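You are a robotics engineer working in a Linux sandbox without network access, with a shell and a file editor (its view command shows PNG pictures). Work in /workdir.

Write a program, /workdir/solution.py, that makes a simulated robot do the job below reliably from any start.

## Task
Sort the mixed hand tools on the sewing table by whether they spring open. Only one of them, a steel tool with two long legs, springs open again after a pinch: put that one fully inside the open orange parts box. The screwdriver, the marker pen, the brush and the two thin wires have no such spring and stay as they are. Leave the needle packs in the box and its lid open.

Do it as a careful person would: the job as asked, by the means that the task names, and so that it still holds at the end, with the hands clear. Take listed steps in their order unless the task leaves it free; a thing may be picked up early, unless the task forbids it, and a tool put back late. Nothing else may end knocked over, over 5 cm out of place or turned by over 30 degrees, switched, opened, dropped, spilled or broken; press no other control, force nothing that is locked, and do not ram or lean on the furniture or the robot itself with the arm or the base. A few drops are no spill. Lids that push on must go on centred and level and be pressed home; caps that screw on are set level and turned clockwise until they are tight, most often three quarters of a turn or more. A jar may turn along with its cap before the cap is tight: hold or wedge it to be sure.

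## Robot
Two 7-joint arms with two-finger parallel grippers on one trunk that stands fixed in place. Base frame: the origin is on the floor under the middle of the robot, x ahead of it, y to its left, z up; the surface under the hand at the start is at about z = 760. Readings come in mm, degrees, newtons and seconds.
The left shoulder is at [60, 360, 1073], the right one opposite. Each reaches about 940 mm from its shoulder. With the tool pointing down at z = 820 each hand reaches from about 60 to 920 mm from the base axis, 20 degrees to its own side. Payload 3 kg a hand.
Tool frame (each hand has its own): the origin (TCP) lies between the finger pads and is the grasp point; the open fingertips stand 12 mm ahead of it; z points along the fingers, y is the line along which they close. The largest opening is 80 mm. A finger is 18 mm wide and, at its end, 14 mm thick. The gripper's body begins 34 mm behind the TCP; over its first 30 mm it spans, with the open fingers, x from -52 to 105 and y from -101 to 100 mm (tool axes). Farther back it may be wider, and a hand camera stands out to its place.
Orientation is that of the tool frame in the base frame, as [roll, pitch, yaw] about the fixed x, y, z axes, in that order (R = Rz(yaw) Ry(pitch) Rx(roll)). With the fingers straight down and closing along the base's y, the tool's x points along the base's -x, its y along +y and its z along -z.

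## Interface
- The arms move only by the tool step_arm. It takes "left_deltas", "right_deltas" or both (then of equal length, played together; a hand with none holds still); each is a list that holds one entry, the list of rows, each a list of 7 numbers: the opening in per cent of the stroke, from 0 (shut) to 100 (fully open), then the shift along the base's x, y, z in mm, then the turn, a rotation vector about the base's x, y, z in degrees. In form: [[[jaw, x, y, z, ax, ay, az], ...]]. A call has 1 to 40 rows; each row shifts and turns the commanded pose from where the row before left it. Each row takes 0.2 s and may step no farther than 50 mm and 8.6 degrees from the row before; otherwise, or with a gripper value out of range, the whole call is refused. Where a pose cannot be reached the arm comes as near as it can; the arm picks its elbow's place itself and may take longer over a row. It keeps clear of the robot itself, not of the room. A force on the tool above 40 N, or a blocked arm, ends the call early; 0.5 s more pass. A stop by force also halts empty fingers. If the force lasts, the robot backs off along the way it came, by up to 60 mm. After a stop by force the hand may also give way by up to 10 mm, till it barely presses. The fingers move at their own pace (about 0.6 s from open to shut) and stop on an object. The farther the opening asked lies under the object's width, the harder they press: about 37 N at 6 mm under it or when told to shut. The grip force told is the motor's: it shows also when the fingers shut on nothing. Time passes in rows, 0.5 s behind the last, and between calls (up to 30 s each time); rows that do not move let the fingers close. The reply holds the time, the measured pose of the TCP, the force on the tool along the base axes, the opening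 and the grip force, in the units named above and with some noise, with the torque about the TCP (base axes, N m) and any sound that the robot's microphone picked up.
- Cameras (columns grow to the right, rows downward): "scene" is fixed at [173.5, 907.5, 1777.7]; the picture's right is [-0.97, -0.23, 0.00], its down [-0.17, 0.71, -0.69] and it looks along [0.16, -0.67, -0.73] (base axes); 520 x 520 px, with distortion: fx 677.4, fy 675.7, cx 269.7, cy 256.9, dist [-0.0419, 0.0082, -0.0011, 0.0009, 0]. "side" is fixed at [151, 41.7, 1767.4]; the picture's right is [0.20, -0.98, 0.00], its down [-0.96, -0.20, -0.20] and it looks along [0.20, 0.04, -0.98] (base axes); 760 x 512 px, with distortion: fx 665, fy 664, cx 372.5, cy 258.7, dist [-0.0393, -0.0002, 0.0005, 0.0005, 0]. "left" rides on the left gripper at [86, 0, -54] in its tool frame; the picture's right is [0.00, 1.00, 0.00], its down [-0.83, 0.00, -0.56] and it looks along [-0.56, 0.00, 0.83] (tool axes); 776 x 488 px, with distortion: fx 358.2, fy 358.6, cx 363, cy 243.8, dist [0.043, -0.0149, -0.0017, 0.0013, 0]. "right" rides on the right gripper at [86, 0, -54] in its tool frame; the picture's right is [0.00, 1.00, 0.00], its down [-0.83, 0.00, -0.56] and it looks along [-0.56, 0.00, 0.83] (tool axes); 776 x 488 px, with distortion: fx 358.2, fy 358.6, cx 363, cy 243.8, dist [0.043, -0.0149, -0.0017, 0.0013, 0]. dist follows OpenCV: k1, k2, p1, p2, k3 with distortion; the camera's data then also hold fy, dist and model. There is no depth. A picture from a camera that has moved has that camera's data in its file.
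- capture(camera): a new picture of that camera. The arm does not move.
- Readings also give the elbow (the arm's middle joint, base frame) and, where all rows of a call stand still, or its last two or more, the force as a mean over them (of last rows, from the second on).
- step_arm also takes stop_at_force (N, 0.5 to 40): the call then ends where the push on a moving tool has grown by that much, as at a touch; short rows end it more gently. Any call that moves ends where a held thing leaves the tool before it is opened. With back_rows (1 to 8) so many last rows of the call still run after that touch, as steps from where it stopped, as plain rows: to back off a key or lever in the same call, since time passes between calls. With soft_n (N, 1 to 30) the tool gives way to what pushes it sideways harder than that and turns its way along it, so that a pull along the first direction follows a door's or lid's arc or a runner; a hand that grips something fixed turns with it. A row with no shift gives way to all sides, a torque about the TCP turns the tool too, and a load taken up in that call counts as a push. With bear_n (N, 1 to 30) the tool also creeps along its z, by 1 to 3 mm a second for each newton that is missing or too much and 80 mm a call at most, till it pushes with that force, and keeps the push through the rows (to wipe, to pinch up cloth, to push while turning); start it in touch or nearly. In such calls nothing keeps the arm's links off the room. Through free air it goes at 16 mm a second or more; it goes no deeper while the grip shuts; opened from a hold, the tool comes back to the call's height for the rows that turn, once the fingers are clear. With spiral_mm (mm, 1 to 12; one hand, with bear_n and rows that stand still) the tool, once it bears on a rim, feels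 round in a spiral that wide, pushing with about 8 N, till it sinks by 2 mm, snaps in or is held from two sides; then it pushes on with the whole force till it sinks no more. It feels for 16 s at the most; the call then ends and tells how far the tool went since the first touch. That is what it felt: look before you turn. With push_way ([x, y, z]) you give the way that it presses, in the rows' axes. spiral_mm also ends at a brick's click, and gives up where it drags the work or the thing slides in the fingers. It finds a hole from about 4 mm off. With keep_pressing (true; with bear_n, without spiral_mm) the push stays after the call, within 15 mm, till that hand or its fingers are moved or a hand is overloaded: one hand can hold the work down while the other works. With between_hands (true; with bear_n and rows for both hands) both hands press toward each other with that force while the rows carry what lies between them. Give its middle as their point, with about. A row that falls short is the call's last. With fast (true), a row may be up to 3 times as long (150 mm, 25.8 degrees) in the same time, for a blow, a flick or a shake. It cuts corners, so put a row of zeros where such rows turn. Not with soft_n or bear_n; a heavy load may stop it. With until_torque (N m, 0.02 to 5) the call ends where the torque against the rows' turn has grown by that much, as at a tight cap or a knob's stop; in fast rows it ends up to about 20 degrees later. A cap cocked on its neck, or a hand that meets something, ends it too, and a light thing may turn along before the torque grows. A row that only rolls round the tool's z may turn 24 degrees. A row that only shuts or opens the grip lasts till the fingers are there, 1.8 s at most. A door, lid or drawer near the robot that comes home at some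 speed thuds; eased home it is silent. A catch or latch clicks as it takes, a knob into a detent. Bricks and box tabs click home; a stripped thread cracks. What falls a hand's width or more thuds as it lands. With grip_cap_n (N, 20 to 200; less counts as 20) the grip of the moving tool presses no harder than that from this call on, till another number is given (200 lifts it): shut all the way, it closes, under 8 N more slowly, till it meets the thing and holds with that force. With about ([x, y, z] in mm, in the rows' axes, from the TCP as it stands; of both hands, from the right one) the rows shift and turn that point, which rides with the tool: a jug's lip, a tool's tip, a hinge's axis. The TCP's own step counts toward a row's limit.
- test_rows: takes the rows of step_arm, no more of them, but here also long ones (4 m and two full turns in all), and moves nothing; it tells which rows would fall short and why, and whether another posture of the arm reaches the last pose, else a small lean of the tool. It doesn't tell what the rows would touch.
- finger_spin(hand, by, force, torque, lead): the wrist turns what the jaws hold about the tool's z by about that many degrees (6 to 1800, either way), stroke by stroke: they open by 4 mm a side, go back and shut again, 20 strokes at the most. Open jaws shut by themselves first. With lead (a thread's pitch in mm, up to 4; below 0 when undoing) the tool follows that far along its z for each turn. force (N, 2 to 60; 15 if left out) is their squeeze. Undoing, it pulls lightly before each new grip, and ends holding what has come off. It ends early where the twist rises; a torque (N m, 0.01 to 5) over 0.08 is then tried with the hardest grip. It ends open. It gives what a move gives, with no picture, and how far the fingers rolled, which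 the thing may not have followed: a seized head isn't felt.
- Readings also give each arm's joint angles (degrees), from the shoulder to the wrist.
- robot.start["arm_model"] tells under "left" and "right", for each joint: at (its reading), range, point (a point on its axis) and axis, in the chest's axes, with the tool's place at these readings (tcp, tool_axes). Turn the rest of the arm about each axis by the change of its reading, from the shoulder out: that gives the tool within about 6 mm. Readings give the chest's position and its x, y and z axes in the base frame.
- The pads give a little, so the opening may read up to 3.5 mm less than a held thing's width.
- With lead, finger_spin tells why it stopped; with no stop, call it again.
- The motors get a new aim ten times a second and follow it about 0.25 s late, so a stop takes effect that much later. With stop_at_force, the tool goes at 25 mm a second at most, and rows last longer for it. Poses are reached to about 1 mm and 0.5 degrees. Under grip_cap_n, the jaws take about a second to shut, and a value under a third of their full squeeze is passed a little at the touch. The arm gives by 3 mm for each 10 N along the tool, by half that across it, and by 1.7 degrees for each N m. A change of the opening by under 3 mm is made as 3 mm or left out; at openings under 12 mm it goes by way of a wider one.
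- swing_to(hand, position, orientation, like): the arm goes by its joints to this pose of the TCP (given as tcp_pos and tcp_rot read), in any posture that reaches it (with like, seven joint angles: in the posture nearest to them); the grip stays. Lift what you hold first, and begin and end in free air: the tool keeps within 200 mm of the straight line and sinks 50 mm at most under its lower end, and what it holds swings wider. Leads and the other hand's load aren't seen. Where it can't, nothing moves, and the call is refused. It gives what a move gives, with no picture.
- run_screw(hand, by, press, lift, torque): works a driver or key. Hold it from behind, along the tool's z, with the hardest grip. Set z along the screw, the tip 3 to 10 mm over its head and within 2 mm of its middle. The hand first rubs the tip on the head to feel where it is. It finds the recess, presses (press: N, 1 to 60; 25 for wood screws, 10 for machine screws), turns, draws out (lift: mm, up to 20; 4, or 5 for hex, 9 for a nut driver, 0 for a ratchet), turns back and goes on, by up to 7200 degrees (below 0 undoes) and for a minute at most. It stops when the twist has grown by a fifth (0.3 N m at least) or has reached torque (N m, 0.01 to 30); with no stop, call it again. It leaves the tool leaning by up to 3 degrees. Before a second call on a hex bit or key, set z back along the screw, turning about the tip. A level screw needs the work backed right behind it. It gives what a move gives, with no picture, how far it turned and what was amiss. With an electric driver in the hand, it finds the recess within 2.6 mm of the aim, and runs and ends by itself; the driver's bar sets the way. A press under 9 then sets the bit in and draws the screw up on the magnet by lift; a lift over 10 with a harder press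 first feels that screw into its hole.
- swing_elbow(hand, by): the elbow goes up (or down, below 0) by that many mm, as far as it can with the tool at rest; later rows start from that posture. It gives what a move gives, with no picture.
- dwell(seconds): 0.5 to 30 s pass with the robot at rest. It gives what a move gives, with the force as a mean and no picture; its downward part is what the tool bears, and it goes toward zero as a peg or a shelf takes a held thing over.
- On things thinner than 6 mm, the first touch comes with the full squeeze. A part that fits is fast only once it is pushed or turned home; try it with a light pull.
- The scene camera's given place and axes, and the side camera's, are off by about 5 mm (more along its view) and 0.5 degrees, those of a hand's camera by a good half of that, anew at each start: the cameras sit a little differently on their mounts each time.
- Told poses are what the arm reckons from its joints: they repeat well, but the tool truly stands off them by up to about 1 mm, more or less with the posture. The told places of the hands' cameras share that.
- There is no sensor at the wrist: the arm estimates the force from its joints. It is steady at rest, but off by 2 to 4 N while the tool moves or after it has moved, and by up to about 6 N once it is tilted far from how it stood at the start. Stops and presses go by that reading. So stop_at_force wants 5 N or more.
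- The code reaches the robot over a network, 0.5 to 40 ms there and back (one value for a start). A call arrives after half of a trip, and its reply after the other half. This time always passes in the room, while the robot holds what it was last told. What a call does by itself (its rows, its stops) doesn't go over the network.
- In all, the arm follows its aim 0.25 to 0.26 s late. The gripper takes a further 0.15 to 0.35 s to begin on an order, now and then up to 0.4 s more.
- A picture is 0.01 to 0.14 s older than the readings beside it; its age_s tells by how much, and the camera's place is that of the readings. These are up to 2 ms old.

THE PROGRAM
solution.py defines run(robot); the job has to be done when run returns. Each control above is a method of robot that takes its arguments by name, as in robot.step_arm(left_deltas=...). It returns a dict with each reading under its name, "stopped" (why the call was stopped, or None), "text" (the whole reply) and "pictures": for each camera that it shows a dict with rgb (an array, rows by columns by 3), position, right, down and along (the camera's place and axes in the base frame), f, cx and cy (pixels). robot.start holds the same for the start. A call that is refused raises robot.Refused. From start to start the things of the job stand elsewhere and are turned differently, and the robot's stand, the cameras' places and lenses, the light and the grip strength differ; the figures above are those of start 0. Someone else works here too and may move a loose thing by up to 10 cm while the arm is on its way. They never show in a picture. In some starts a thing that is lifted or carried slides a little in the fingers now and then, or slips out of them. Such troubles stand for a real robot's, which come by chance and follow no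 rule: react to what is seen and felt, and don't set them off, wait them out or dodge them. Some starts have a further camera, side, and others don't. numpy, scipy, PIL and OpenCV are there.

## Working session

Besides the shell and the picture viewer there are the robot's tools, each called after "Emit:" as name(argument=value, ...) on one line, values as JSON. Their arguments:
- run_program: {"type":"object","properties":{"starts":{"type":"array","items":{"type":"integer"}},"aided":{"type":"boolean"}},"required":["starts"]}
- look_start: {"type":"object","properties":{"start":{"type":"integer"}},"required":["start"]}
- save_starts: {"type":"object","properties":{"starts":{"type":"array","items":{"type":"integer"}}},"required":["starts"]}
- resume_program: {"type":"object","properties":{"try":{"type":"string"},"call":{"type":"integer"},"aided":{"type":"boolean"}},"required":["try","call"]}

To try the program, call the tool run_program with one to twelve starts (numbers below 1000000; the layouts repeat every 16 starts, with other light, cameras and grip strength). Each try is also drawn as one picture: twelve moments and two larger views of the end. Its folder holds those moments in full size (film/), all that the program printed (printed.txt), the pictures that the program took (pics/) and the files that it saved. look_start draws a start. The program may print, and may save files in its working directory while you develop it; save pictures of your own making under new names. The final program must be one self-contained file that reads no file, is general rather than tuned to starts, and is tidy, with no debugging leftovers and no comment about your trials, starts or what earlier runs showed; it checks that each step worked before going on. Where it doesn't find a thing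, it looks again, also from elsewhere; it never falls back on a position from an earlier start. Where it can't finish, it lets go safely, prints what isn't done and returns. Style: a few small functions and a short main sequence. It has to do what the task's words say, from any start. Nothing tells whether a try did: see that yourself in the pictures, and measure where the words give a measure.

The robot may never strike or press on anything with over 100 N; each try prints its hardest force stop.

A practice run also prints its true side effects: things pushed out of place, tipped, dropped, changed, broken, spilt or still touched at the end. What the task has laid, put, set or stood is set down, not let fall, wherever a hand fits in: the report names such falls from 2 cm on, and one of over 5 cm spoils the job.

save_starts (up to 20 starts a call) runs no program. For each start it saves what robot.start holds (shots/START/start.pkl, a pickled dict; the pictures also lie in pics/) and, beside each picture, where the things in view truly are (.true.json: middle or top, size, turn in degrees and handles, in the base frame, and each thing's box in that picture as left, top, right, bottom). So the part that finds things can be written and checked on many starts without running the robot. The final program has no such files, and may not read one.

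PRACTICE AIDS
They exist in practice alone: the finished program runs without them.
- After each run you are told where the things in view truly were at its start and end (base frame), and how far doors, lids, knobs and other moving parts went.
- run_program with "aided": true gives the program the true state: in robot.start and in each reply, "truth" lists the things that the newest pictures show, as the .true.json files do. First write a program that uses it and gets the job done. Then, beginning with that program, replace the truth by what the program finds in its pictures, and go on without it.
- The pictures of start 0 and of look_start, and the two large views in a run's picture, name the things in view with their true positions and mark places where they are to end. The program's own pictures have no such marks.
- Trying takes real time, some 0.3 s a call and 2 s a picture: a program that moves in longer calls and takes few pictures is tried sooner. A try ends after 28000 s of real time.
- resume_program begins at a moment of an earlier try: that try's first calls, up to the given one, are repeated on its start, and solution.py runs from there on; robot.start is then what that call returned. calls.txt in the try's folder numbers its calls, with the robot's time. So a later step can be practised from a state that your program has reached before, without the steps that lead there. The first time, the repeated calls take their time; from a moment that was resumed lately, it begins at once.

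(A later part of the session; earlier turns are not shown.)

Emit:
run_program(starts=[208,209,210,211,212,213,214,215])

```text
start 208: the program ran to its end; ended at 53 s after 24 calls; force stops 0; side effects: none; picture: runs/016_start208/film.png
truly, at the start (base frame, mm): tweezers middle [409.0, -123.0, 764.0], turned -83.0 degrees; parts box middle [468.0, 230.0, 796.0], turned 59.0 degrees; left needle tension knob middle [808.0, -99.0, 937.0], turned to 0.0 degrees (shut -120.0, open 120.0); right needle tension knob middle [808.0, -131.0, 937.0], turned to 0.0 degrees (shut -120.0, open 120.0); parts box lid middle [379.0, 284.0, 901.0], turned to 115.0 degrees (shut 0.0, open 115.0); upper looper tension knob middle [808.0, -163.0, 937.0], turned to 0.0 degrees (shut -120.0, open 120.0); lower looper tension knob middle [808.0, -195.0, 937.0], turned to 0.0 degrees (shut -120.0, open 120.0); threading wire middle [581.0, -152.0, 762.0], turned -90.0 degrees; marker pen middle [450.0, -150.0, 769.0], turned -90.0 degrees; elastic roll middle [688.0, -176.0, 766.0], turned -90.0 degrees; looper cover middle [817.0, -134.0, 845.0], turned to -0.0 degrees (shut 0.0, open 80.0); tweezers arm middle [403.0, -121.0, 764.0], turned to -0.0 degrees (shut 0.0, open 4.0); lint brush middle [580.0, -267.0, 763.0], turned -20.0 degrees; needle bar middle [841.0, -16.0, 876.0], slid to 0.0 (shut 0.0, open 20.0); taped pin magnet middle [758.0, -155.0, 768.0], turned -96.0 degrees; needle pack middle [491.0, 274.0, 767.0], turned 79.0 degrees
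truly, at the end (base frame, mm): tweezers middle [466.0, 225.0, 775.0], turned -167.0 degrees; parts box middle [468.0, 230.0, 796.0], turned 59.0 degrees; parts box lid middle [379.0, 284.0, 901.0], turned to 115.0 degrees (shut 0.0, open 115.0); tweezers arm middle [467.0, 231.0, 775.0], turned to -0.0 degrees (shut 0.0, open 4.0); needle pack middle [468.0, 230.0, 767.0], turned 70.0 degrees; needle pack middle [491.0, 274.0, 767.0], turned 79.0 degrees; needle pack middle [445.0, 185.0, 767.0], turned 63.0 degrees; collar middle [783.0, 81.0, 802.0], its own corners [[768.0, 107.0, 761.0], [751.0, 36.0, 771.0], [818.0, 34.0, 826.0], [838.0, 124.0, 763.0]], 67% lying open
truly, parts that move: left needle tension knob turns from -120 (shut) to 120 (open) degrees: 0 at the start, 0 to 0 on the way, 0 at the end; right needle tension knob turns from -120 (shut) to 120 (open) degrees: 0 at the start, 0 to 0 on the way, 0 at the end; parts box lid turns from 0 (shut) to 115 (open) degrees: 115 at the start, 115 to 115 on the way, 115 at the end; upper looper tension knob turns from -120 (shut) to 120 (open) degrees: 0 at the start, 0 to 0 on the way, 0 at the end; lower looper tension knob turns from -120 (shut) to 120 (open) degrees: 0 at the start, 0 to 0 on the way, 0 at the end; looper cover turns from 0 (shut) to 80 (open) degrees: -0 at the start, -0 to -0 on the way, -0 at the end; tweezers arm turns from 0 (shut) to 4 (open) degrees: -0 at the start, -0 to 4.3 on the way, -0 at the end; needle bar slides from 0 (shut) to 20 (open) mm: 0 at the start, 0 to 0 on the way, 0 at the end
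Done: the tweezers lie in the box.

start 209: the program ran to its end; ended at 123 s after 51 calls; force stops 0; side effects: none; picture: runs/016_start209/film.png
truly, at the start (base frame, mm): tweezers middle [672.0, -110.0, 764.0], turned -4.0 degrees; parts box middle [523.0, 73.0, 796.0], turned -85.0 degrees; lamp head middle [852.0, -122.0, 1086.0], turned to 0.0 degrees (shut -50.0, open 50.0); parts box lid middle [627.0, 82.0, 901.0], turned to 115.0 degrees (shut 0.0, open 115.0); right needle tension knob middle [858.0, -231.0, 937.0], turned to 0.0 degrees (shut -120.0, open 120.0); left needle tension knob middle [858.0, -199.0, 937.0], turned to 0.0 degrees (shut -120.0, open 120.0); upper looper tension knob middle [858.0, -263.0, 937.0], turned to 0.0 degrees (shut -120.0, open 120.0); lower looper tension knob middle [858.0, -295.0, 937.0], turned to 0.0 degrees (shut -120.0, open 120.0); lamp neck middle [947.0, -232.0, 1052.0], turned to 0.0 degrees (shut -25.0, open 70.0); machine thread middle [908.0, -385.0, 1065.0]; needle magnet middle [904.0, -365.0, 988.0], turned -70.0 degrees; machine thread middle [942.0, -357.0, 1065.0]; threading wire middle [631.0, -252.0, 762.0], turned -90.0 degrees; machine thread middle [980.0, -297.0, 1075.0]; needle pack middle [515.0, 122.0, 767.0], turned -81.0 degrees; looper cover middle [867.0, -234.0, 845.0], turned to -0.0 degrees (shut 0.0, open 80.0)
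truly, at the end (base frame, mm): tweezers middle [515.0, 73.0, 778.0], turned 127.0 degrees; parts box middle [523.0, 73.0, 796.0], turned -85.0 degrees; parts box lid middle [627.0, 82.0, 901.0], turned to 115.0 degrees (shut 0.0, open 115.0); tweezers arm middle [516.0, 72.0, 772.0], turned to -0.0 degrees (shut 0.0, open 4.0); needle pack middle [523.0, 73.0, 767.0], turned -73.0 degrees; needle pack middle [531.0, 24.0, 767.0], turned -65.0 degrees; needle pack middle [515.0, 122.0, 767.0], turned -81.0 degrees; lamp head middle [852.0, -122.0, 1086.0], turned to 0.0 degrees (shut -50.0, open 50.0); collar middle [833.0, -19.0, 802.0], its own corners [[818.0, 7.0, 761.0], [801.0, -64.0, 771.0], [868.0, -66.0, 826.0], [888.0, 24.0, 763.0]], 67% lying open; left needle tension knob middle [858.0, -199.0, 937.0], turned to 0.0 degrees (shut -120.0, open 120.0); cross screwdriver middle [580.0, -500.0, 775.0], turned -90.0 degrees; needle bar middle [891.0, -116.0, 876.0], slid to 0.0 (shut 0.0, open 20.0)
truly, parts that move: lamp head turns from -50 (shut) to 50 (open) degrees: 0 at the start, 0 to 0 on the way, 0 at the end; parts box lid turns from 0 (shut) to 115 (open) degrees: 115 at the start, 115 to 115 on the way, 115 at the end; right needle tension knob turns from -120 (shut) to 120 (open) degrees: 0 at the start, 0 to 0 on the way, 0 at the end; left needle tension knob turns from -120 (shut) to 120 (open) degrees: 0 at the start, 0 to 0 on the way, 0 at the end; upper looper tension knob turns from -120 (shut) to 120 (open) degrees: 0 at the start, 0 to 0 on the way, 0 at the end; lower looper tension knob turns from -120 (shut) to 120 (open) degrees: 0 at the start, 0 to 0 on the way, 0 at the end; lamp neck turns from -25 (shut) to 70 (open) degrees: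 0 at the start, 0 to 0 on the way, 0 at the end; looper cover turns from 0 (shut) to 80 (open) degrees: -0 at the start, -0 to -0 on the way, -0 at the end
Done: the tweezers lie in the box.

start 210: the program ran to its end; ended at 102 s after 40 calls; force stops 0; side effects: none; picture: runs/016_start210/film.png
truly, at the start (base frame, mm): tweezers middle [601.0, 103.0, 764.0], turned -169.0 degrees; parts box middle [507.0, 287.0, 796.0], turned 170.0 degrees; parts box lid middle [489.0, 184.0, 901.0], turned to 115.0 degrees (shut 0.0, open 115.0); marker pen middle [450.0, -200.0, 769.0], turned -90.0 degrees; needle pack middle [507.0, 287.0, 767.0], turned -178.0 degrees; needle pack middle [457.0, 292.0, 767.0], turned -170.0 degrees; needle pack middle [557.0, 282.0, 767.0], turned 174.0 degrees; lamp head middle [802.0, -72.0, 1086.0], turned to 0.0 degrees (shut -50.0, open 50.0); threading wire middle [581.0, -202.0, 762.0], turned -90.0 degrees; tweezers arm middle [602.0, 109.0, 764.0], turned to -0.0 degrees (shut 0.0, open 4.0); left needle tension knob middle [808.0, -149.0, 937.0], turned to 0.0 degrees (shut -120.0, open 120.0)
truly, at the end (base frame, mm): tweezers middle [504.0, 292.0, 775.0], turned 33.0 degrees; parts box middle [507.0, 287.0, 796.0], turned 170.0 degrees; parts box lid middle [489.0, 184.0, 901.0], turned to 115.0 degrees (shut 0.0, open 115.0); tweezers arm middle [505.0, 286.0, 775.0], turned to -0.0 degrees (shut 0.0, open 4.0); needle pack middle [557.0, 282.0, 767.0], turned 174.0 degrees; needle pack middle [507.0, 287.0, 767.0], turned -178.0 degrees; needle pack middle [457.0, 292.0, 767.0], turned -170.0 degrees; shirt front piece middle [815.0, 230.0, 763.0], its own corners [[691.0, 349.0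, 763.0], [725.0, 117.0, 763.0], [981.0, 167.0, 761.0], [877.0, 322.0, 765.0]], 100% lying open; cross screwdriver middle [530.0, -450.0, 775.0], turned -90.0 degrees; lamp head middle [802.0, -72.0, 1086.0], turned to 0.0 degrees (shut -50.0, open 50.0)
truly, parts that move: parts box lid turns from 0 (shut) to 115 (open) degrees: 115 at the start, 115 to 115 on the way, 115 at the end; lamp head turns from -50 (shut) to 50 (open) degrees: 0 at the start, 0 to 0 on the way, 0 at the end; tweezers arm turns from 0 (shut) to 4 (open) degrees: -0 at the start, -0 to 4.4 on the way, -0 at the end; left needle tension knob turns from -120 (shut) to 120 (open) degrees: 0 at the start, 0 to 0 on the way, 0 at the end; right needle tension knob turns from -120 (shut) to 120 (open) degrees: 0 at the start, 0 to 0 on the way, 0 at the end; upper looper tension knob turns from -120 (shut) to 120 (open) degrees: 0 at the start, 0 to 0 on the way, 0 at the end; lower looper tension knob turns from -120 (shut) to 120 (open) degrees: 0 at the start, 0 to 0 on the way, 0 at the end; foot pressure screw turns from -180 (shut) to 180 (open) degrees: 0 at the start, 0 to 0 on the way, 0 at the end
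Done: the tweezers lie in the box.

start 211: the program ran to its end; ended at 54 s after 24 calls; force stops 0; side effects: none; picture: runs/016_start211/film.png
truly, at the start (base frame, mm): tweezers middle [425.0, -23.0, 764.0], turned -171.0 degrees; parts box middle [483.0, 203.0, 796.0], turned -104.0 degrees; parts box lid middle [584.0, 177.0, 901.0], turned to 115.0 degrees (shut 0.0, open 115.0); lamp head middle [802.0, -72.0, 1086.0], turned to 0.0 degrees (shut -50.0, open 50.0); left needle tension knob middle [808.0, -149.0, 937.0], turned to 0.0 degrees (shut -120.0, open 120.0); right needle tension knob middle [808.0, -181.0, 937.0], turned to 0.0 degrees (shut -120.0, open 120.0); upper looper tension knob middle [808.0, -213.0, 937.0], turned to 0.0 degrees (shut -120.0, open 120.0); lower looper tension knob middle [808.0, -245.0, 937.0], turned to 0.0 degrees (shut -120.0, open 120.0); threading wire middle [581.0, -202.0, 762.0], turned -90.0 degrees; lamp neck middle [897.0, -182.0, 1052.0], turned to 0.0 degrees (shut -25.0, open 70.0); needle magnet middle [854.0, -315.0, 988.0], turned -70.0 degrees; looper cover middle [817.0, -184.0, 845.0], turned to -0.0 degrees (shut 0.0, open 80.0); elastic roll middle [688.0, -226.0, 766.0], turned -90.0 degrees; needle pack middle [492.0, 252.0, 767.0], turned -100.0 degrees; marker pen middle [450.0, -200.0, 769.0], turned -90.0 degrees; needle bar middle [841.0, -66.0, 876.0], slid to 0.0 (shut 0.0, open 20.0)
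truly, at the end (base frame, mm): tweezers middle [486.0, 197.0, 773.0], turned -143.0 degrees; parts box middle [483.0, 203.0, 796.0], turned -104.0 degrees; parts box lid middle [584.0, 177.0, 901.0], turned to 115.0 degrees (shut 0.0, open 115.0); tweezers arm middle [488.0, 198.0, 779.0], turned to -0.0 degrees (shut 0.0, open 4.0); needle pack middle [483.0, 203.0, 767.0], turned -92.0 degrees; needle pack middle [492.0, 252.0, 767.0], turned -100.0 degrees; needle pack middle [474.0, 154.0, 767.0], turned -84.0 degrees; lamp head middle [802.0, -72.0, 1086.0], turned to 0.0 degrees (shut -50.0, open 50.0); collar middle [783.0, 31.0, 802.0], its own corners [[768.0, 57.0, 761.0], [751.0, -14.0, 771.0], [818.0, -16.0, 826.0], [838.0, 74.0, 763.0]], 67% lying open; cross screwdriver middle [530.0, -450.0, 775.0], turned -90.0 degrees; shirt front piece middle [815.0, 230.0, 763.0], its own corners [[691.0, 349.0, 763.0], [725.0, 117.0, 763.0], [981.0, 167.0, 761.0], [877.0, 322.0, 765.0]], 100% lying open
truly, parts that move: parts box lid turns from 0 (shut) to 115 (open) degrees: 115 at the start, 115 to 115 on the way, 115 at the end; lamp head turns from -50 (shut) to 50 (open) degrees: 0 at the start, 0 to 0 on the way, 0 at the end; left needle tension knob turns from -120 (shut) to 120 (open) degrees: 0 at the start, 0 to 0 on the way, 0 at the end; right needle tension knob turns from -120 (shut) to 120 (open) degrees: 0 at the start, 0 to 0 on the way, 0 at the end; upper looper tension knob turns from -120 (shut) to 120 (open) degrees: 0 at the start, 0 to 0 on the way, 0 at the end; lower looper tension knob turns from -120 (shut) to 120 (open) degrees: 0 at the start, 0 to 0 on the way, 0 at the end; lamp neck turns from -25 (shut) to 70 (open) degrees: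 0 at the start, 0 to 0 on the way, 0 at the end; looper cover turns from 0 (shut) to 80 (open) degrees: -0 at the start, -0 to -0 on the way, -0 at the end
Done: the tweezers lie in the box.

start 212: the program ran to its end; ended at 225 s after 90 calls; force stops 0; side effects: none; picture: runs/016_start212/film.png
truly, at the start (base frame, mm): tweezers middle [535.0, -83.0, 764.0], turned 4.0 degrees; parts box middle [561.0, 78.0, 796.0], turned -123.0 degrees; lamp head middle [852.0, -72.0, 1086.0], turned to 0.0 degrees (shut -50.0, open 50.0); upper looper tension knob middle [858.0, -213.0, 937.0], turned to 0.0 degrees (shut -120.0, open 120.0); parts box lid middle [649.0, 22.0, 901.0], turned to 115.0 degrees (shut 0.0, open 115.0); lower looper tension knob middle [858.0, -245.0, 937.0], turned to 0.0 degrees (shut -120.0, open 120.0); right needle tension knob middle [858.0, -181.0, 937.0], turned to 0.0 degrees (shut -120.0, open 120.0); left needle tension knob middle [858.0, -149.0, 937.0], turned to 0.0 degrees (shut -120.0, open 120.0); threading wire middle [631.0, -202.0, 762.0], turned -90.0 degrees; marker pen middle [500.0, -200.0, 769.0], turned -90.0 degrees; needle pack middle [585.0, 122.0, 767.0], turned -119.0 degrees; lint brush middle [630.0, -317.0, 763.0], turned -20.0 degrees; needle magnet middle [904.0, -315.0, 988.0], turned -70.0 degrees; tweezers arm middle [533.0, -89.0, 764.0], turned to -0.0 degrees (shut 0.0, open 4.0); elastic roll middle [738.0, -226.0, 766.0], turned -90.0 degrees; lamp neck middle [947.0, -182.0, 1052.0], turned to 0.0 degrees (shut -25.0, open 70.0)
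truly, at the end (base frame, mm): tweezers middle [559.0, 70.0, 774.0], turned 9.0 degrees; parts box middle [561.0, 78.0, 796.0], turned -123.0 degrees; parts box lid middle [649.0, 22.0, 901.0], turned to 115.0 degrees (shut 0.0, open 115.0); tweezers arm middle [556.0, 68.0, 779.0], turned to -0.0 degrees (shut 0.0, open 4.0); lamp head middle [852.0, -72.0, 1086.0], turned to 0.0 degrees (shut -50.0, open 50.0); needle pack middle [561.0, 78.0, 767.0], turned -111.0 degrees; needle pack middle [585.0, 122.0, 767.0], turned -119.0 degrees; needle pack middle [537.0, 34.0, 767.0], turned -103.0 degrees; collar middle [833.0, 31.0, 802.0], its own corners [[818.0, 57.0, 761.0], [801.0, -14.0, 771.0], [868.0, -16.0, 826.0], [888.0, 74.0, 763.0]], 67% lying open; left needle tension knob middle [858.0, -149.0, 937.0], turned to 0.0 degrees (shut -120.0, open 120.0); needle bar middle [891.0, -66.0, 876.0], slid to 0.0 (shut 0.0, open 20.0); right needle tension knob middle [858.0, -181.0, 937.0], turned to 0.0 degrees (shut -120.0, open 120.0); upper looper tension knob middle [858.0, -213.0, 937.0], turned to 0.0 degrees (shut -120.0, open 120.0); threading wire middle [631.0, -202.0, 762.0], turned -90.0 degrees; marker pen middle [500.0, -200.0, 769.0], turned -90.0 degrees; cloth trimming middle [822.0, -118.0, 766.0]
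truly, parts that move: lamp head turns from -50 (shut) to 50 (open) degrees: 0 at the start, 0 to 0 on the way, 0 at the end; upper looper tension knob turns from -120 (shut) to 120 (open) degrees: 0 at the start, 0 to 0 on the way, 0 at the end; parts box lid turns from 0 (shut) to 115 (open) degrees: 115 at the start, 115 to 115 on the way, 115 at the end; lower looper tension knob turns from -120 (shut) to 120 (open) degrees: 0 at the start, 0 to 0 on the way, 0 at the end; right needle tension knob turns from -120 (shut) to 120 (open) degrees: 0 at the start, 0 to 0 on the way, 0 at the end; left needle tension knob turns from -120 (shut) to 120 (open) degrees: 0 at the start, 0 to 0 on the way, 0 at the end; tweezers arm turns from 0 (shut) to 4 (open) degrees: -0 at the start, -0 to 1.8 on the way, -0 at the end; lamp neck turns from -25 (shut) to 70 (open) degrees: 0 at the start, 0 to 0 on the way, 0 at the end
Done: the tweezers lie in the box.

start 213: the program ran to its end; ended at 102 s after 42 calls; force stops 0; side effects: none; picture: runs/016_start213/film.png
truly, at the start (base frame, mm): tweezers middle [660.0, -88.0, 764.0], turned 170.0 degrees; parts box middle [554.0, 210.0, 796.0], turned 68.0 degrees; parts box lid middle [457.0, 248.0, 901.0], turned to 115.0 degrees (shut 0.0, open 115.0); lamp head middle [852.0, -72.0, 1086.0], turned to 0.0 degrees (shut -50.0, open 50.0); upper looper tension knob middle [858.0, -213.0, 937.0], turned to 0.0 degrees (shut -120.0, open 120.0); lower looper tension knob middle [858.0, -245.0, 937.0], turned to 0.0 degrees (shut -120.0, open 120.0); right needle tension knob middle [858.0, -181.0, 937.0], turned to 0.0 degrees (shut -120.0, open 120.0); left needle tension knob middle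 [858.0, -149.0, 937.0], turned to 0.0 degrees (shut -120.0, open 120.0); machine thread middle [908.0, -335.0, 1065.0]; threading wire middle [631.0, -202.0, 762.0], turned -90.0 degrees; marker pen middle [500.0, -200.0, 769.0], turned -90.0 degrees; needle magnet middle [904.0, -315.0, 988.0], turned -70.0 degrees; lint brush middle [630.0, -317.0, 763.0], turned -20.0 degrees; machine thread middle [942.0, -307.0, 1065.0]; elastic roll middle [738.0, -226.0, 766.0], turned -90.0 degrees; tweezers arm middle [663.0, -82.0, 764.0], turned to -0.0 degrees (shut 0.0, open 4.0)
truly, at the end (base frame, mm): tweezers middle [553.0, 210.0, 775.0], turned 26.0 degrees; parts box middle [554.0, 210.0, 796.0], turned 68.0 degrees; parts box lid middle [457.0, 248.0, 901.0], turned to 115.0 degrees (shut 0.0, open 115.0); tweezers arm middle [553.0, 204.0, 775.0], turned to -0.0 degrees (shut 0.0, open 4.0); needle pack middle [554.0, 210.0, 767.0], turned 80.0 degrees; needle pack middle [569.0, 258.0, 767.0], turned 88.0 degrees; needle pack middle [539.0, 162.0, 767.0], turned 72.0 degrees; lamp head middle [852.0, -72.0, 1086.0], turned to 0.0 degrees (shut -50.0, open 50.0); collar middle [833.0, 31.0, 802.0], its own corners [[818.0, 57.0, 761.0], [801.0, -14.0, 771.0], [868.0, -16.0, 826.0], [888.0, 74.0, 763.0]], 67% lying open; shirt front piece middle [865.0, 230.0, 763.0], its own corners [[741.0, 349.0, 763.0], [775.0, 117.0, 763.0], [1031.0, 167.0, 761.0], [927.0, 322.0, 765.0]], 100% lying open
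truly, parts that move: parts box lid turns from 0 (shut) to 115 (open) degrees: 115 at the start, 115 to 115 on the way, 115 at the end; lamp head turns from -50 (shut) to 50 (open) degrees: 0 at the start, 0 to 0 on the way, 0 at the end; upper looper tension knob turns from -120 (shut) to 120 (open) degrees: 0 at the start, 0 to 0 on the way, 0 at the end; lower looper tension knob turns from -120 (shut) to 120 (open) degrees: 0 at the start, 0 to 0 on the way, 0 at the end; right needle tension knob turns from -120 (shut) to 120 (open) degrees: 0 at the start, 0 to 0 on the way, 0 at the end; left needle tension knob turns from -120 (shut) to 120 (open) degrees: 0 at the start, 0 to 0 on the way, 0 at the end; tweezers arm turns from 0 (shut) to 4 (open) degrees: -0 at the start, -0 to 4.4 on the way, -0 at the end; needle bar slides from 0 (shut) to 20 (open) mm: 0 at the start, 0 to 0 on the way, 0 at the end
Done: the tweezers lie in the box.

start 214: the program ran to its end; ended at 46 s after 24 calls; force stops 0; side effects: none; picture: runs/016_start214/film.png
truly, at the start (base frame, mm): tweezers middle [572.0, 17.0, 764.0], turned -28.0 degrees; parts box middle [498.0, 198.0, 796.0], turned -2.0 degrees; lamp head middle [802.0, -22.0, 1086.0], turned to 0.0 degrees (shut -50.0, open 50.0); right needle tension knob middle [808.0, -131.0, 937.0], turned to 0.0 degrees (shut -120.0, open 120.0); upper looper tension knob middle [808.0, -163.0, 937.0], turned to 0.0 degrees (shut -120.0, open 120.0); left needle tension knob middle [808.0, -99.0, 937.0], turned to 0.0 degrees (shut -120.0, open 120.0); lower looper tension knob middle [808.0, -195.0, 937.0], turned to 0.0 degrees (shut -120.0, open 120.0); parts box lid middle [502.0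, 302.0, 901.0], turned to 115.0 degrees (shut 0.0, open 115.0); lamp neck middle [897.0, -132.0, 1052.0], turned to 0.0 degrees (shut -25.0, open 70.0); machine thread middle [858.0, -285.0, 1065.0]; needle magnet middle [854.0, -265.0, 988.0], turned -70.0 degrees; machine thread middle [892.0, -257.0, 1065.0]; machine thread middle [930.0, -197.0, 1075.0]; oil plug middle [924.0, -105.0, 996.0], turned -90.0 degrees; machine thread middle [951.0, -152.0, 1075.0]; foot pressure screw middle [908.0, -10.0, 1006.0], turned to 0.0 degrees (shut -180.0, open 180.0)
truly, at the end (base frame, mm): tweezers middle [497.0, 199.0, 775.0], turned -44.0 degrees; parts box middle [498.0, 198.0, 796.0], turned -2.0 degrees; parts box lid middle [502.0, 302.0, 901.0], turned to 115.0 degrees (shut 0.0, open 115.0); tweezers arm middle [492.0, 196.0, 775.0], turned to -0.0 degrees (shut 0.0, open 4.0); needle pack middle [498.0, 198.0, 767.0], turned 10.0 degrees; needle pack middle [548.0, 199.0, 767.0], turned 18.0 degrees; needle pack middle [448.0, 197.0, 767.0], turned 2.0 degrees; collar middle [783.0, 81.0, 802.0], its own corners [[768.0, 107.0, 761.0], [751.0, 36.0, 771.0], [818.0, 34.0, 826.0], [838.0, 124.0, 763.0]], 67% lying open; needle bar middle [841.0, -16.0, 876.0], slid to 0.0 (shut 0.0, open 20.0); left needle tension knob middle [808.0, -99.0, 937.0], turned to 0.0 degrees (shut -120.0, open 120.0); shirt front piece middle [815.0, 280.0, 763.0], its own corners [[691.0, 399.0, 763.0], [725.0, 167.0, 763.0], [981.0, 217.0, 761.0], [877.0, 372.0, 765.0]], 100% lying open
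truly, parts that move: lamp head turns from -50 (shut) to 50 (open) degrees: 0 at the start, 0 to 0 on the way, 0 at the end; right needle tension knob turns from -120 (shut) to 120 (open) degrees: 0 at the start, 0 to 0 on the way, 0 at the end; upper looper tension knob turns from -120 (shut) to 120 (open) degrees: 0 at the start, 0 to 0 on the way, 0 at the end; left needle tension knob turns from -120 (shut) to 120 (open) degrees: 0 at the start, 0 to 0 on the way, 0 at the end; lower looper tension knob turns from -120 (shut) to 120 (open) degrees: 0 at the start, 0 to 0 on the way, 0 at the end; parts box lid turns from 0 (shut) to 115 (open) degrees: 115 at the start, 115 to 115 on the way, 115 at the end; lamp neck turns from -25 (shut) to 70 (open) degrees: 0 at the start, 0 to 0 on the way, 0 at the end; foot pressure screw turns from -180 (shut) to 180 (open) degrees: 0 at the start, 0 to 0 on the way, 0 at the end
Done: the tweezers lie in the box.

start 215: the program ran to its end; ended at 163 s after 59 calls; force stops 0; side effects: none; picture: runs/016_start215/film.png
truly, at the start (base frame, mm): tweezers middle [586.0, -101.0, 764.0], turned 175.0 degrees; parts box middle [533.0, 58.0, 796.0], turned -114.0 degrees; lower looper tension knob middle [858.0, -295.0, 937.0], turned to 0.0 degrees (shut -120.0, open 120.0); lamp head middle [852.0, -122.0, 1086.0], turned to 0.0 degrees (shut -50.0, open 50.0); upper looper tension knob middle [858.0, -263.0, 937.0], turned to 0.0 degrees (shut -120.0, open 120.0); right needle tension knob middle [858.0, -231.0, 937.0], turned to 0.0 degrees (shut -120.0, open 120.0); left needle tension knob middle [858.0, -199.0, 937.0], turned to 0.0 degrees (shut -120.0, open 120.0); machine thread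 middle [908.0, -385.0, 1065.0]; needle magnet middle [904.0, -365.0, 988.0], turned -70.0 degrees; parts box lid middle [628.0, 15.0, 901.0], turned to 115.0 degrees (shut 0.0, open 115.0); machine thread middle [942.0, -357.0, 1065.0]; lamp neck middle [947.0, -232.0, 1052.0], turned to 0.0 degrees (shut -25.0, open 70.0); threading wire middle [631.0, -252.0, 762.0], turned -90.0 degrees; lint brush middle [630.0, -367.0, 763.0], turned -20.0 degrees; elastic roll middle [738.0, -276.0, 766.0], turned -90.0 degrees; marker pen middle [500.0, -250.0, 769.0], turned -90.0 degrees
truly, at the end (base frame, mm): tweezers middle [529.0, 53.0, 775.0], turned -155.0 degrees; parts box middle [533.0, 58.0, 796.0], turned -114.0 degrees; parts box lid middle [628.0, 15.0, 901.0], turned to 115.0 degrees (shut 0.0, open 115.0); tweezers arm middle [529.0, 59.0, 775.0], turned to -0.0 degrees (shut 0.0, open 4.0); needle pack middle [533.0, 58.0, 767.0], turned -102.0 degrees; needle pack middle [550.0, 105.0, 767.0], turned -110.0 degrees; needle pack middle [516.0, 11.0, 767.0], turned -94.0 degrees; lamp head middle [852.0, -122.0, 1086.0], turned to 0.0 degrees (shut -50.0, open 50.0); collar middle [833.0, -19.0, 802.0], its own corners [[818.0, 7.0, 761.0], [801.0, -64.0, 771.0], [868.0, -66.0, 826.0], [888.0, 24.0, 763.0]], 67% lying open; left needle tension knob middle [858.0, -199.0, 937.0], turned to 0.0 degrees (shut -120.0, open 120.0); needle bar middle [891.0, -116.0, 876.0], slid to 0.0 (shut 0.0, open 20.0); cross screwdriver middle [580.0, -500.0, 775.0], turned -90.0 degrees; marker pen middle [500.0, -250.0, 769.0], turned -90.0 degrees; right needle tension knob middle [858.0, -231.0, 937.0], turned to 0.0 degrees (shut -120.0, open 120.0); foot pressure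 screw middle [958.0, -110.0, 1006.0], turned to 0.0 degrees (shut -180.0, open 180.0); threading wire middle [631.0, -252.0, 762.0], turned -90.0 degrees
truly, parts that move: lower looper tension knob turns from -120 (shut) to 120 (open) degrees: 0 at the start, 0 to 0 on the way, 0 at the end; lamp head turns from -50 (shut) to 50 (open) degrees: 0 at the start, 0 to 0 on the way, 0 at the end; upper looper tension knob turns from -120 (shut) to 120 (open) degrees: 0 at the start, 0 to 0 on the way, 0 at the end; right needle tension knob turns from -120 (shut) to 120 (open) degrees: 0 at the start, 0 to 0 on the way, 0 at the end; left needle tension knob turns from -120 (shut) to 120 (open) degrees: 0 at the start, 0 to 0 on the way, 0 at the end; parts box lid turns from 0 (shut) to 115 (open) degrees: 115 at the start, 115 to 115 on the way, 115 at the end; lamp neck turns from -25 (shut) to 70 (open) degrees: 0 at the start, 0 to 0 on the way, 0 at the end; tweezers arm turns from 0 (shut) to 4 (open) degrees: -0 at the start, -0 to 4.4 on the way, -0 at the end
Done: the tweezers lie in the box.
```

View /workdir/runs/016_start212/film.png

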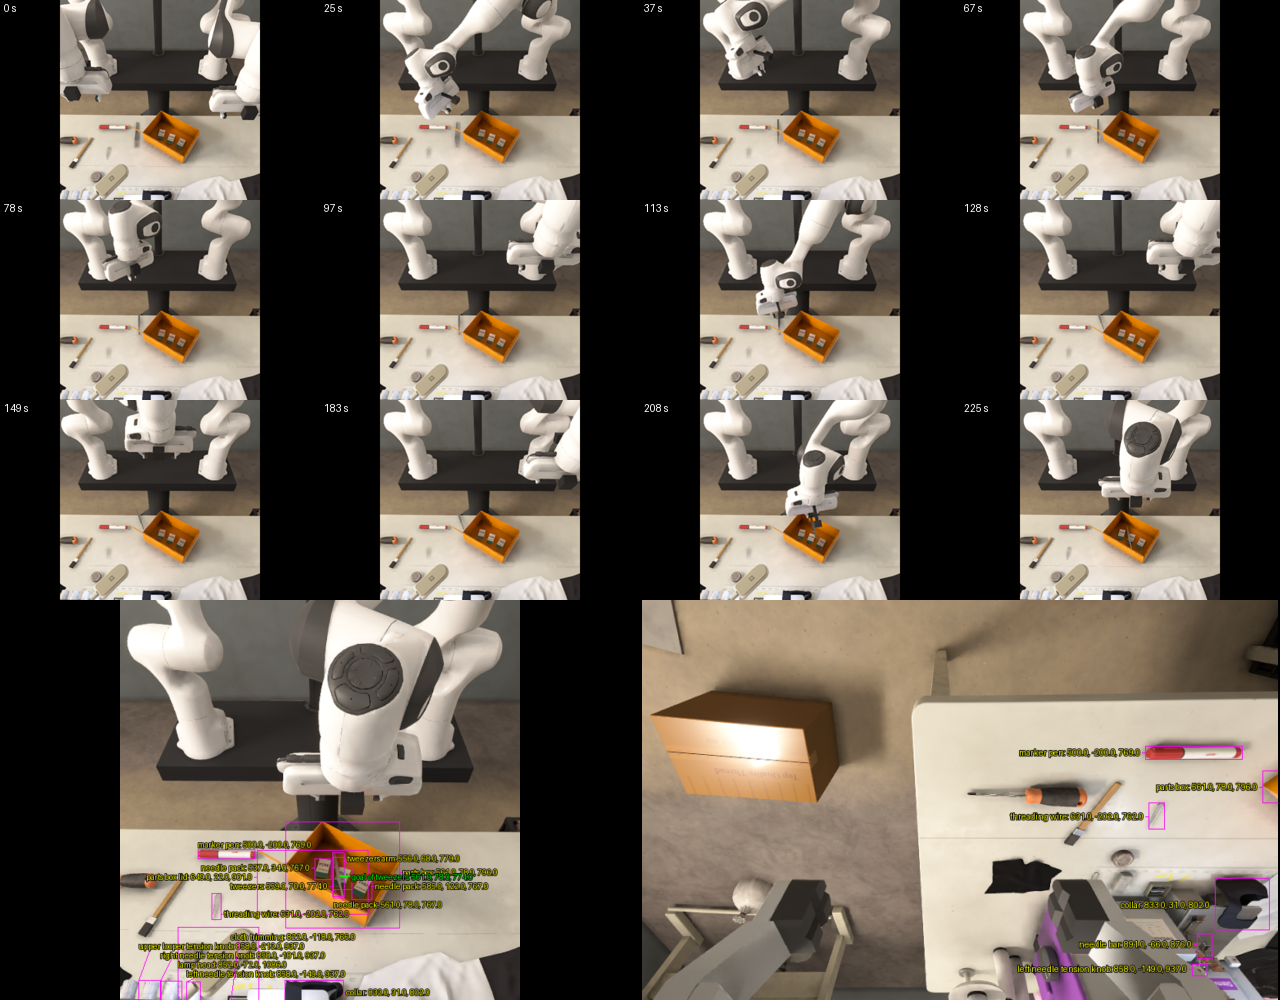

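```bash
cd /workdir && cut -c1-220 runs/016_start212/calls.txt | head -100; cat runs/016_start212/printed.txt
```

```text
1 1.6 s step_arm
2 3.1 s step_arm
3 3.1 s capture
4 3.1 s capture
5 16.4 s step_arm
6 18.1 s step_arm
7 25.3 s step_arm
8 25.3 s capture
9 27.0 s step_arm
10 27.0 s capture
11 28.2 s step_arm
12 30.7 s step_arm
13 34.8 s step_arm
14 37.4 s step_arm
15 39.3 s step_arm
16 44.2 s step_arm
17 47.1 s step_arm
18 47.1 s capture
19 47.1 s capture
20 59.6 s step_arm
21 61.3 s step_arm
22 66.9 s step_arm
23 66.9 s capture
24 68.6 s step_arm
25 68.6 s capture
26 69.8 s step_arm
27 72.6 s step_arm
28 75.3 s step_arm
29 77.8 s step_arm
30 79.5 s step_arm
31 81.8 s step_arm
32 84.9 s step_arm
33 84.9 s capture
34 84.9 s capture
35 96.9 s step_arm
36 98.4 s step_arm
37 106.8 s step_arm
38 106.8 s capture
39 108.4 s step_arm
40 108.4 s capture
41 109.6 s step_arm
42 111.9 s step_arm
43 112.8 s step_arm
44 114.6 s step_arm
45 115.9 s step_arm
46 118.6 s step_arm
47 120.3 s step_arm
48 122.2 s step_arm
49 128.3 s step_arm
50 131.4 s step_arm
51 131.4 s capture
52 131.4 s capture
53 139.4 s step_arm
54 141.1 s step_arm
55 141.1 s capture
56 142.3 s step_arm
57 142.3 s capture
58 145.1 s step_arm
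59 148.9 s step_arm
60 148.9 s capture
61 148.9 s capture
62 160.2 s step_arm
63 162.9 s step_arm
64 162.9 s capture
65 164.2 s step_arm
66 164.3 s capture
67 166.1 s step_arm
68 168.9 s step_arm
69 169.0 s capture
70 169.0 s capture
71 183.0 s step_arm
72 184.7 s step_arm
73 193.1 s step_arm
74 193.1 s capture
75 194.9 s step_arm
76 194.9 s capture
77 196.2 s step_arm
78 198.5 s step_arm
79 199.4 s step_arm
80 200.9 s step_arm
81 202.2 s step_arm
82 207.8 s step_arm
83 207.8 s capture
84 209.5 s step_arm
85 213.5 s step_arm
86 214.8 s step_arm
87 217.1 s step_arm
88 218.8 s step_arm
89 225.3 s step_arm
90 225.3 s capture
Done: the tweezers lie in the box.
```

```bash
cd /workdir && ls runs/016_start212/pics runs/016_start212/film; cat sheet.py
```

```text
runs/016_start212/film:
00_0s.png
01_25s.png
02_37s.png
03_67s.png
04_78s.png
05_97s.png
06_113s.png
07_128s.png
08_149s.png
09_183s.png
10_208s.png
11_225s.png

runs/016_start212/pics:
000_left.json
000_left.png
000_right.json
000_right.png
000_scene.json
000_scene.png
000_side.json
000_side.png
003_left.json
003_left.png
004_right.json
004_right.png
010_left.json
010_left.png
012_left.json
012_left.png
023_left.json
023_left.png
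024_right.json
024_right.png
030_left.json
030_left.png
032_left.json
032_left.png
043_left.json
043_left.png
044_right.json
044_right.png
050_left.json
050_left.png
052_left.json
052_left.png
066_left.json
066_left.png
067_right.json
067_right.png
071_left.json
071_left.png
073_left.json
073_left.png
077_left.json
077_left.png
078_right.json
078_right.png
082_left.json
082_left.png
084_left.json
084_left.png
088_left.json
088_left.png
089_right.json
089_right.png
095_left.json
095_left.png
097_left.json
097_left.png
105_left.json
105_left.png
113_left.json
113_left.png
import sys,pickle,cv2,numpy as np
def load(path):
    L=pickle.load(open(path,'rb')); out=[]
    for tag,cam,p,truth in L:
        p=dict(p); p['rgb']=cv2.imdecode(p['rgb'],1); out.append((tag,cam,p,truth))
    return out
if __name__=='__main__':
    L=load(sys.argv[1]+'/log.pkl'); idx=[int(a) for a in sys.argv[3:]] or range(len(L))
    ims=[]
    for i in idx:
        tag,cam,p,t=L[i]; im=cv2.resize(p['rgb'][:,:,::-1],(582,366),interpolation=cv2.INTER_AREA).copy()
        cv2.putText(im,f"{i} {tag} {cam}",(5,20),0,0.6,(0,0,255),2); ims.append(im)
    while len(ims)%3: ims.append(ims[0]*0)
    cv2.imwrite(sys.argv[2],np.vstack([np.hstack(ims[i:i+3]) for i in range(0,len(ims),3)]))
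```

```bash
cd /workdir && cat > sheet2.py <<'E'
import sys,cv2,numpy as np
d,out=sys.argv[1:3]; ims=[]
for n in sys.argv[3:]:
    im=cv2.imread(f"{d}/pics/{n}.png"); im=cv2.resize(im,(640,402),interpolation=cv2.INTER_AREA)
    cv2.putText(im,n,(5,20),0,0.6,(0,0,255),2); ims.append(im)
while len(ims)%3: ims.append(ims[0]*0)
cv2.imwrite(out,np.vstack([np.hstack(ims[i:i+3]) for i in range(0,len(ims),3)]))
E
python sheet2.py runs/016_start212 v/a.png 050_left 052_left 066_left 067_right 077_left 078_right 088_left 089_right 095_left
```

```text
(no output)
```

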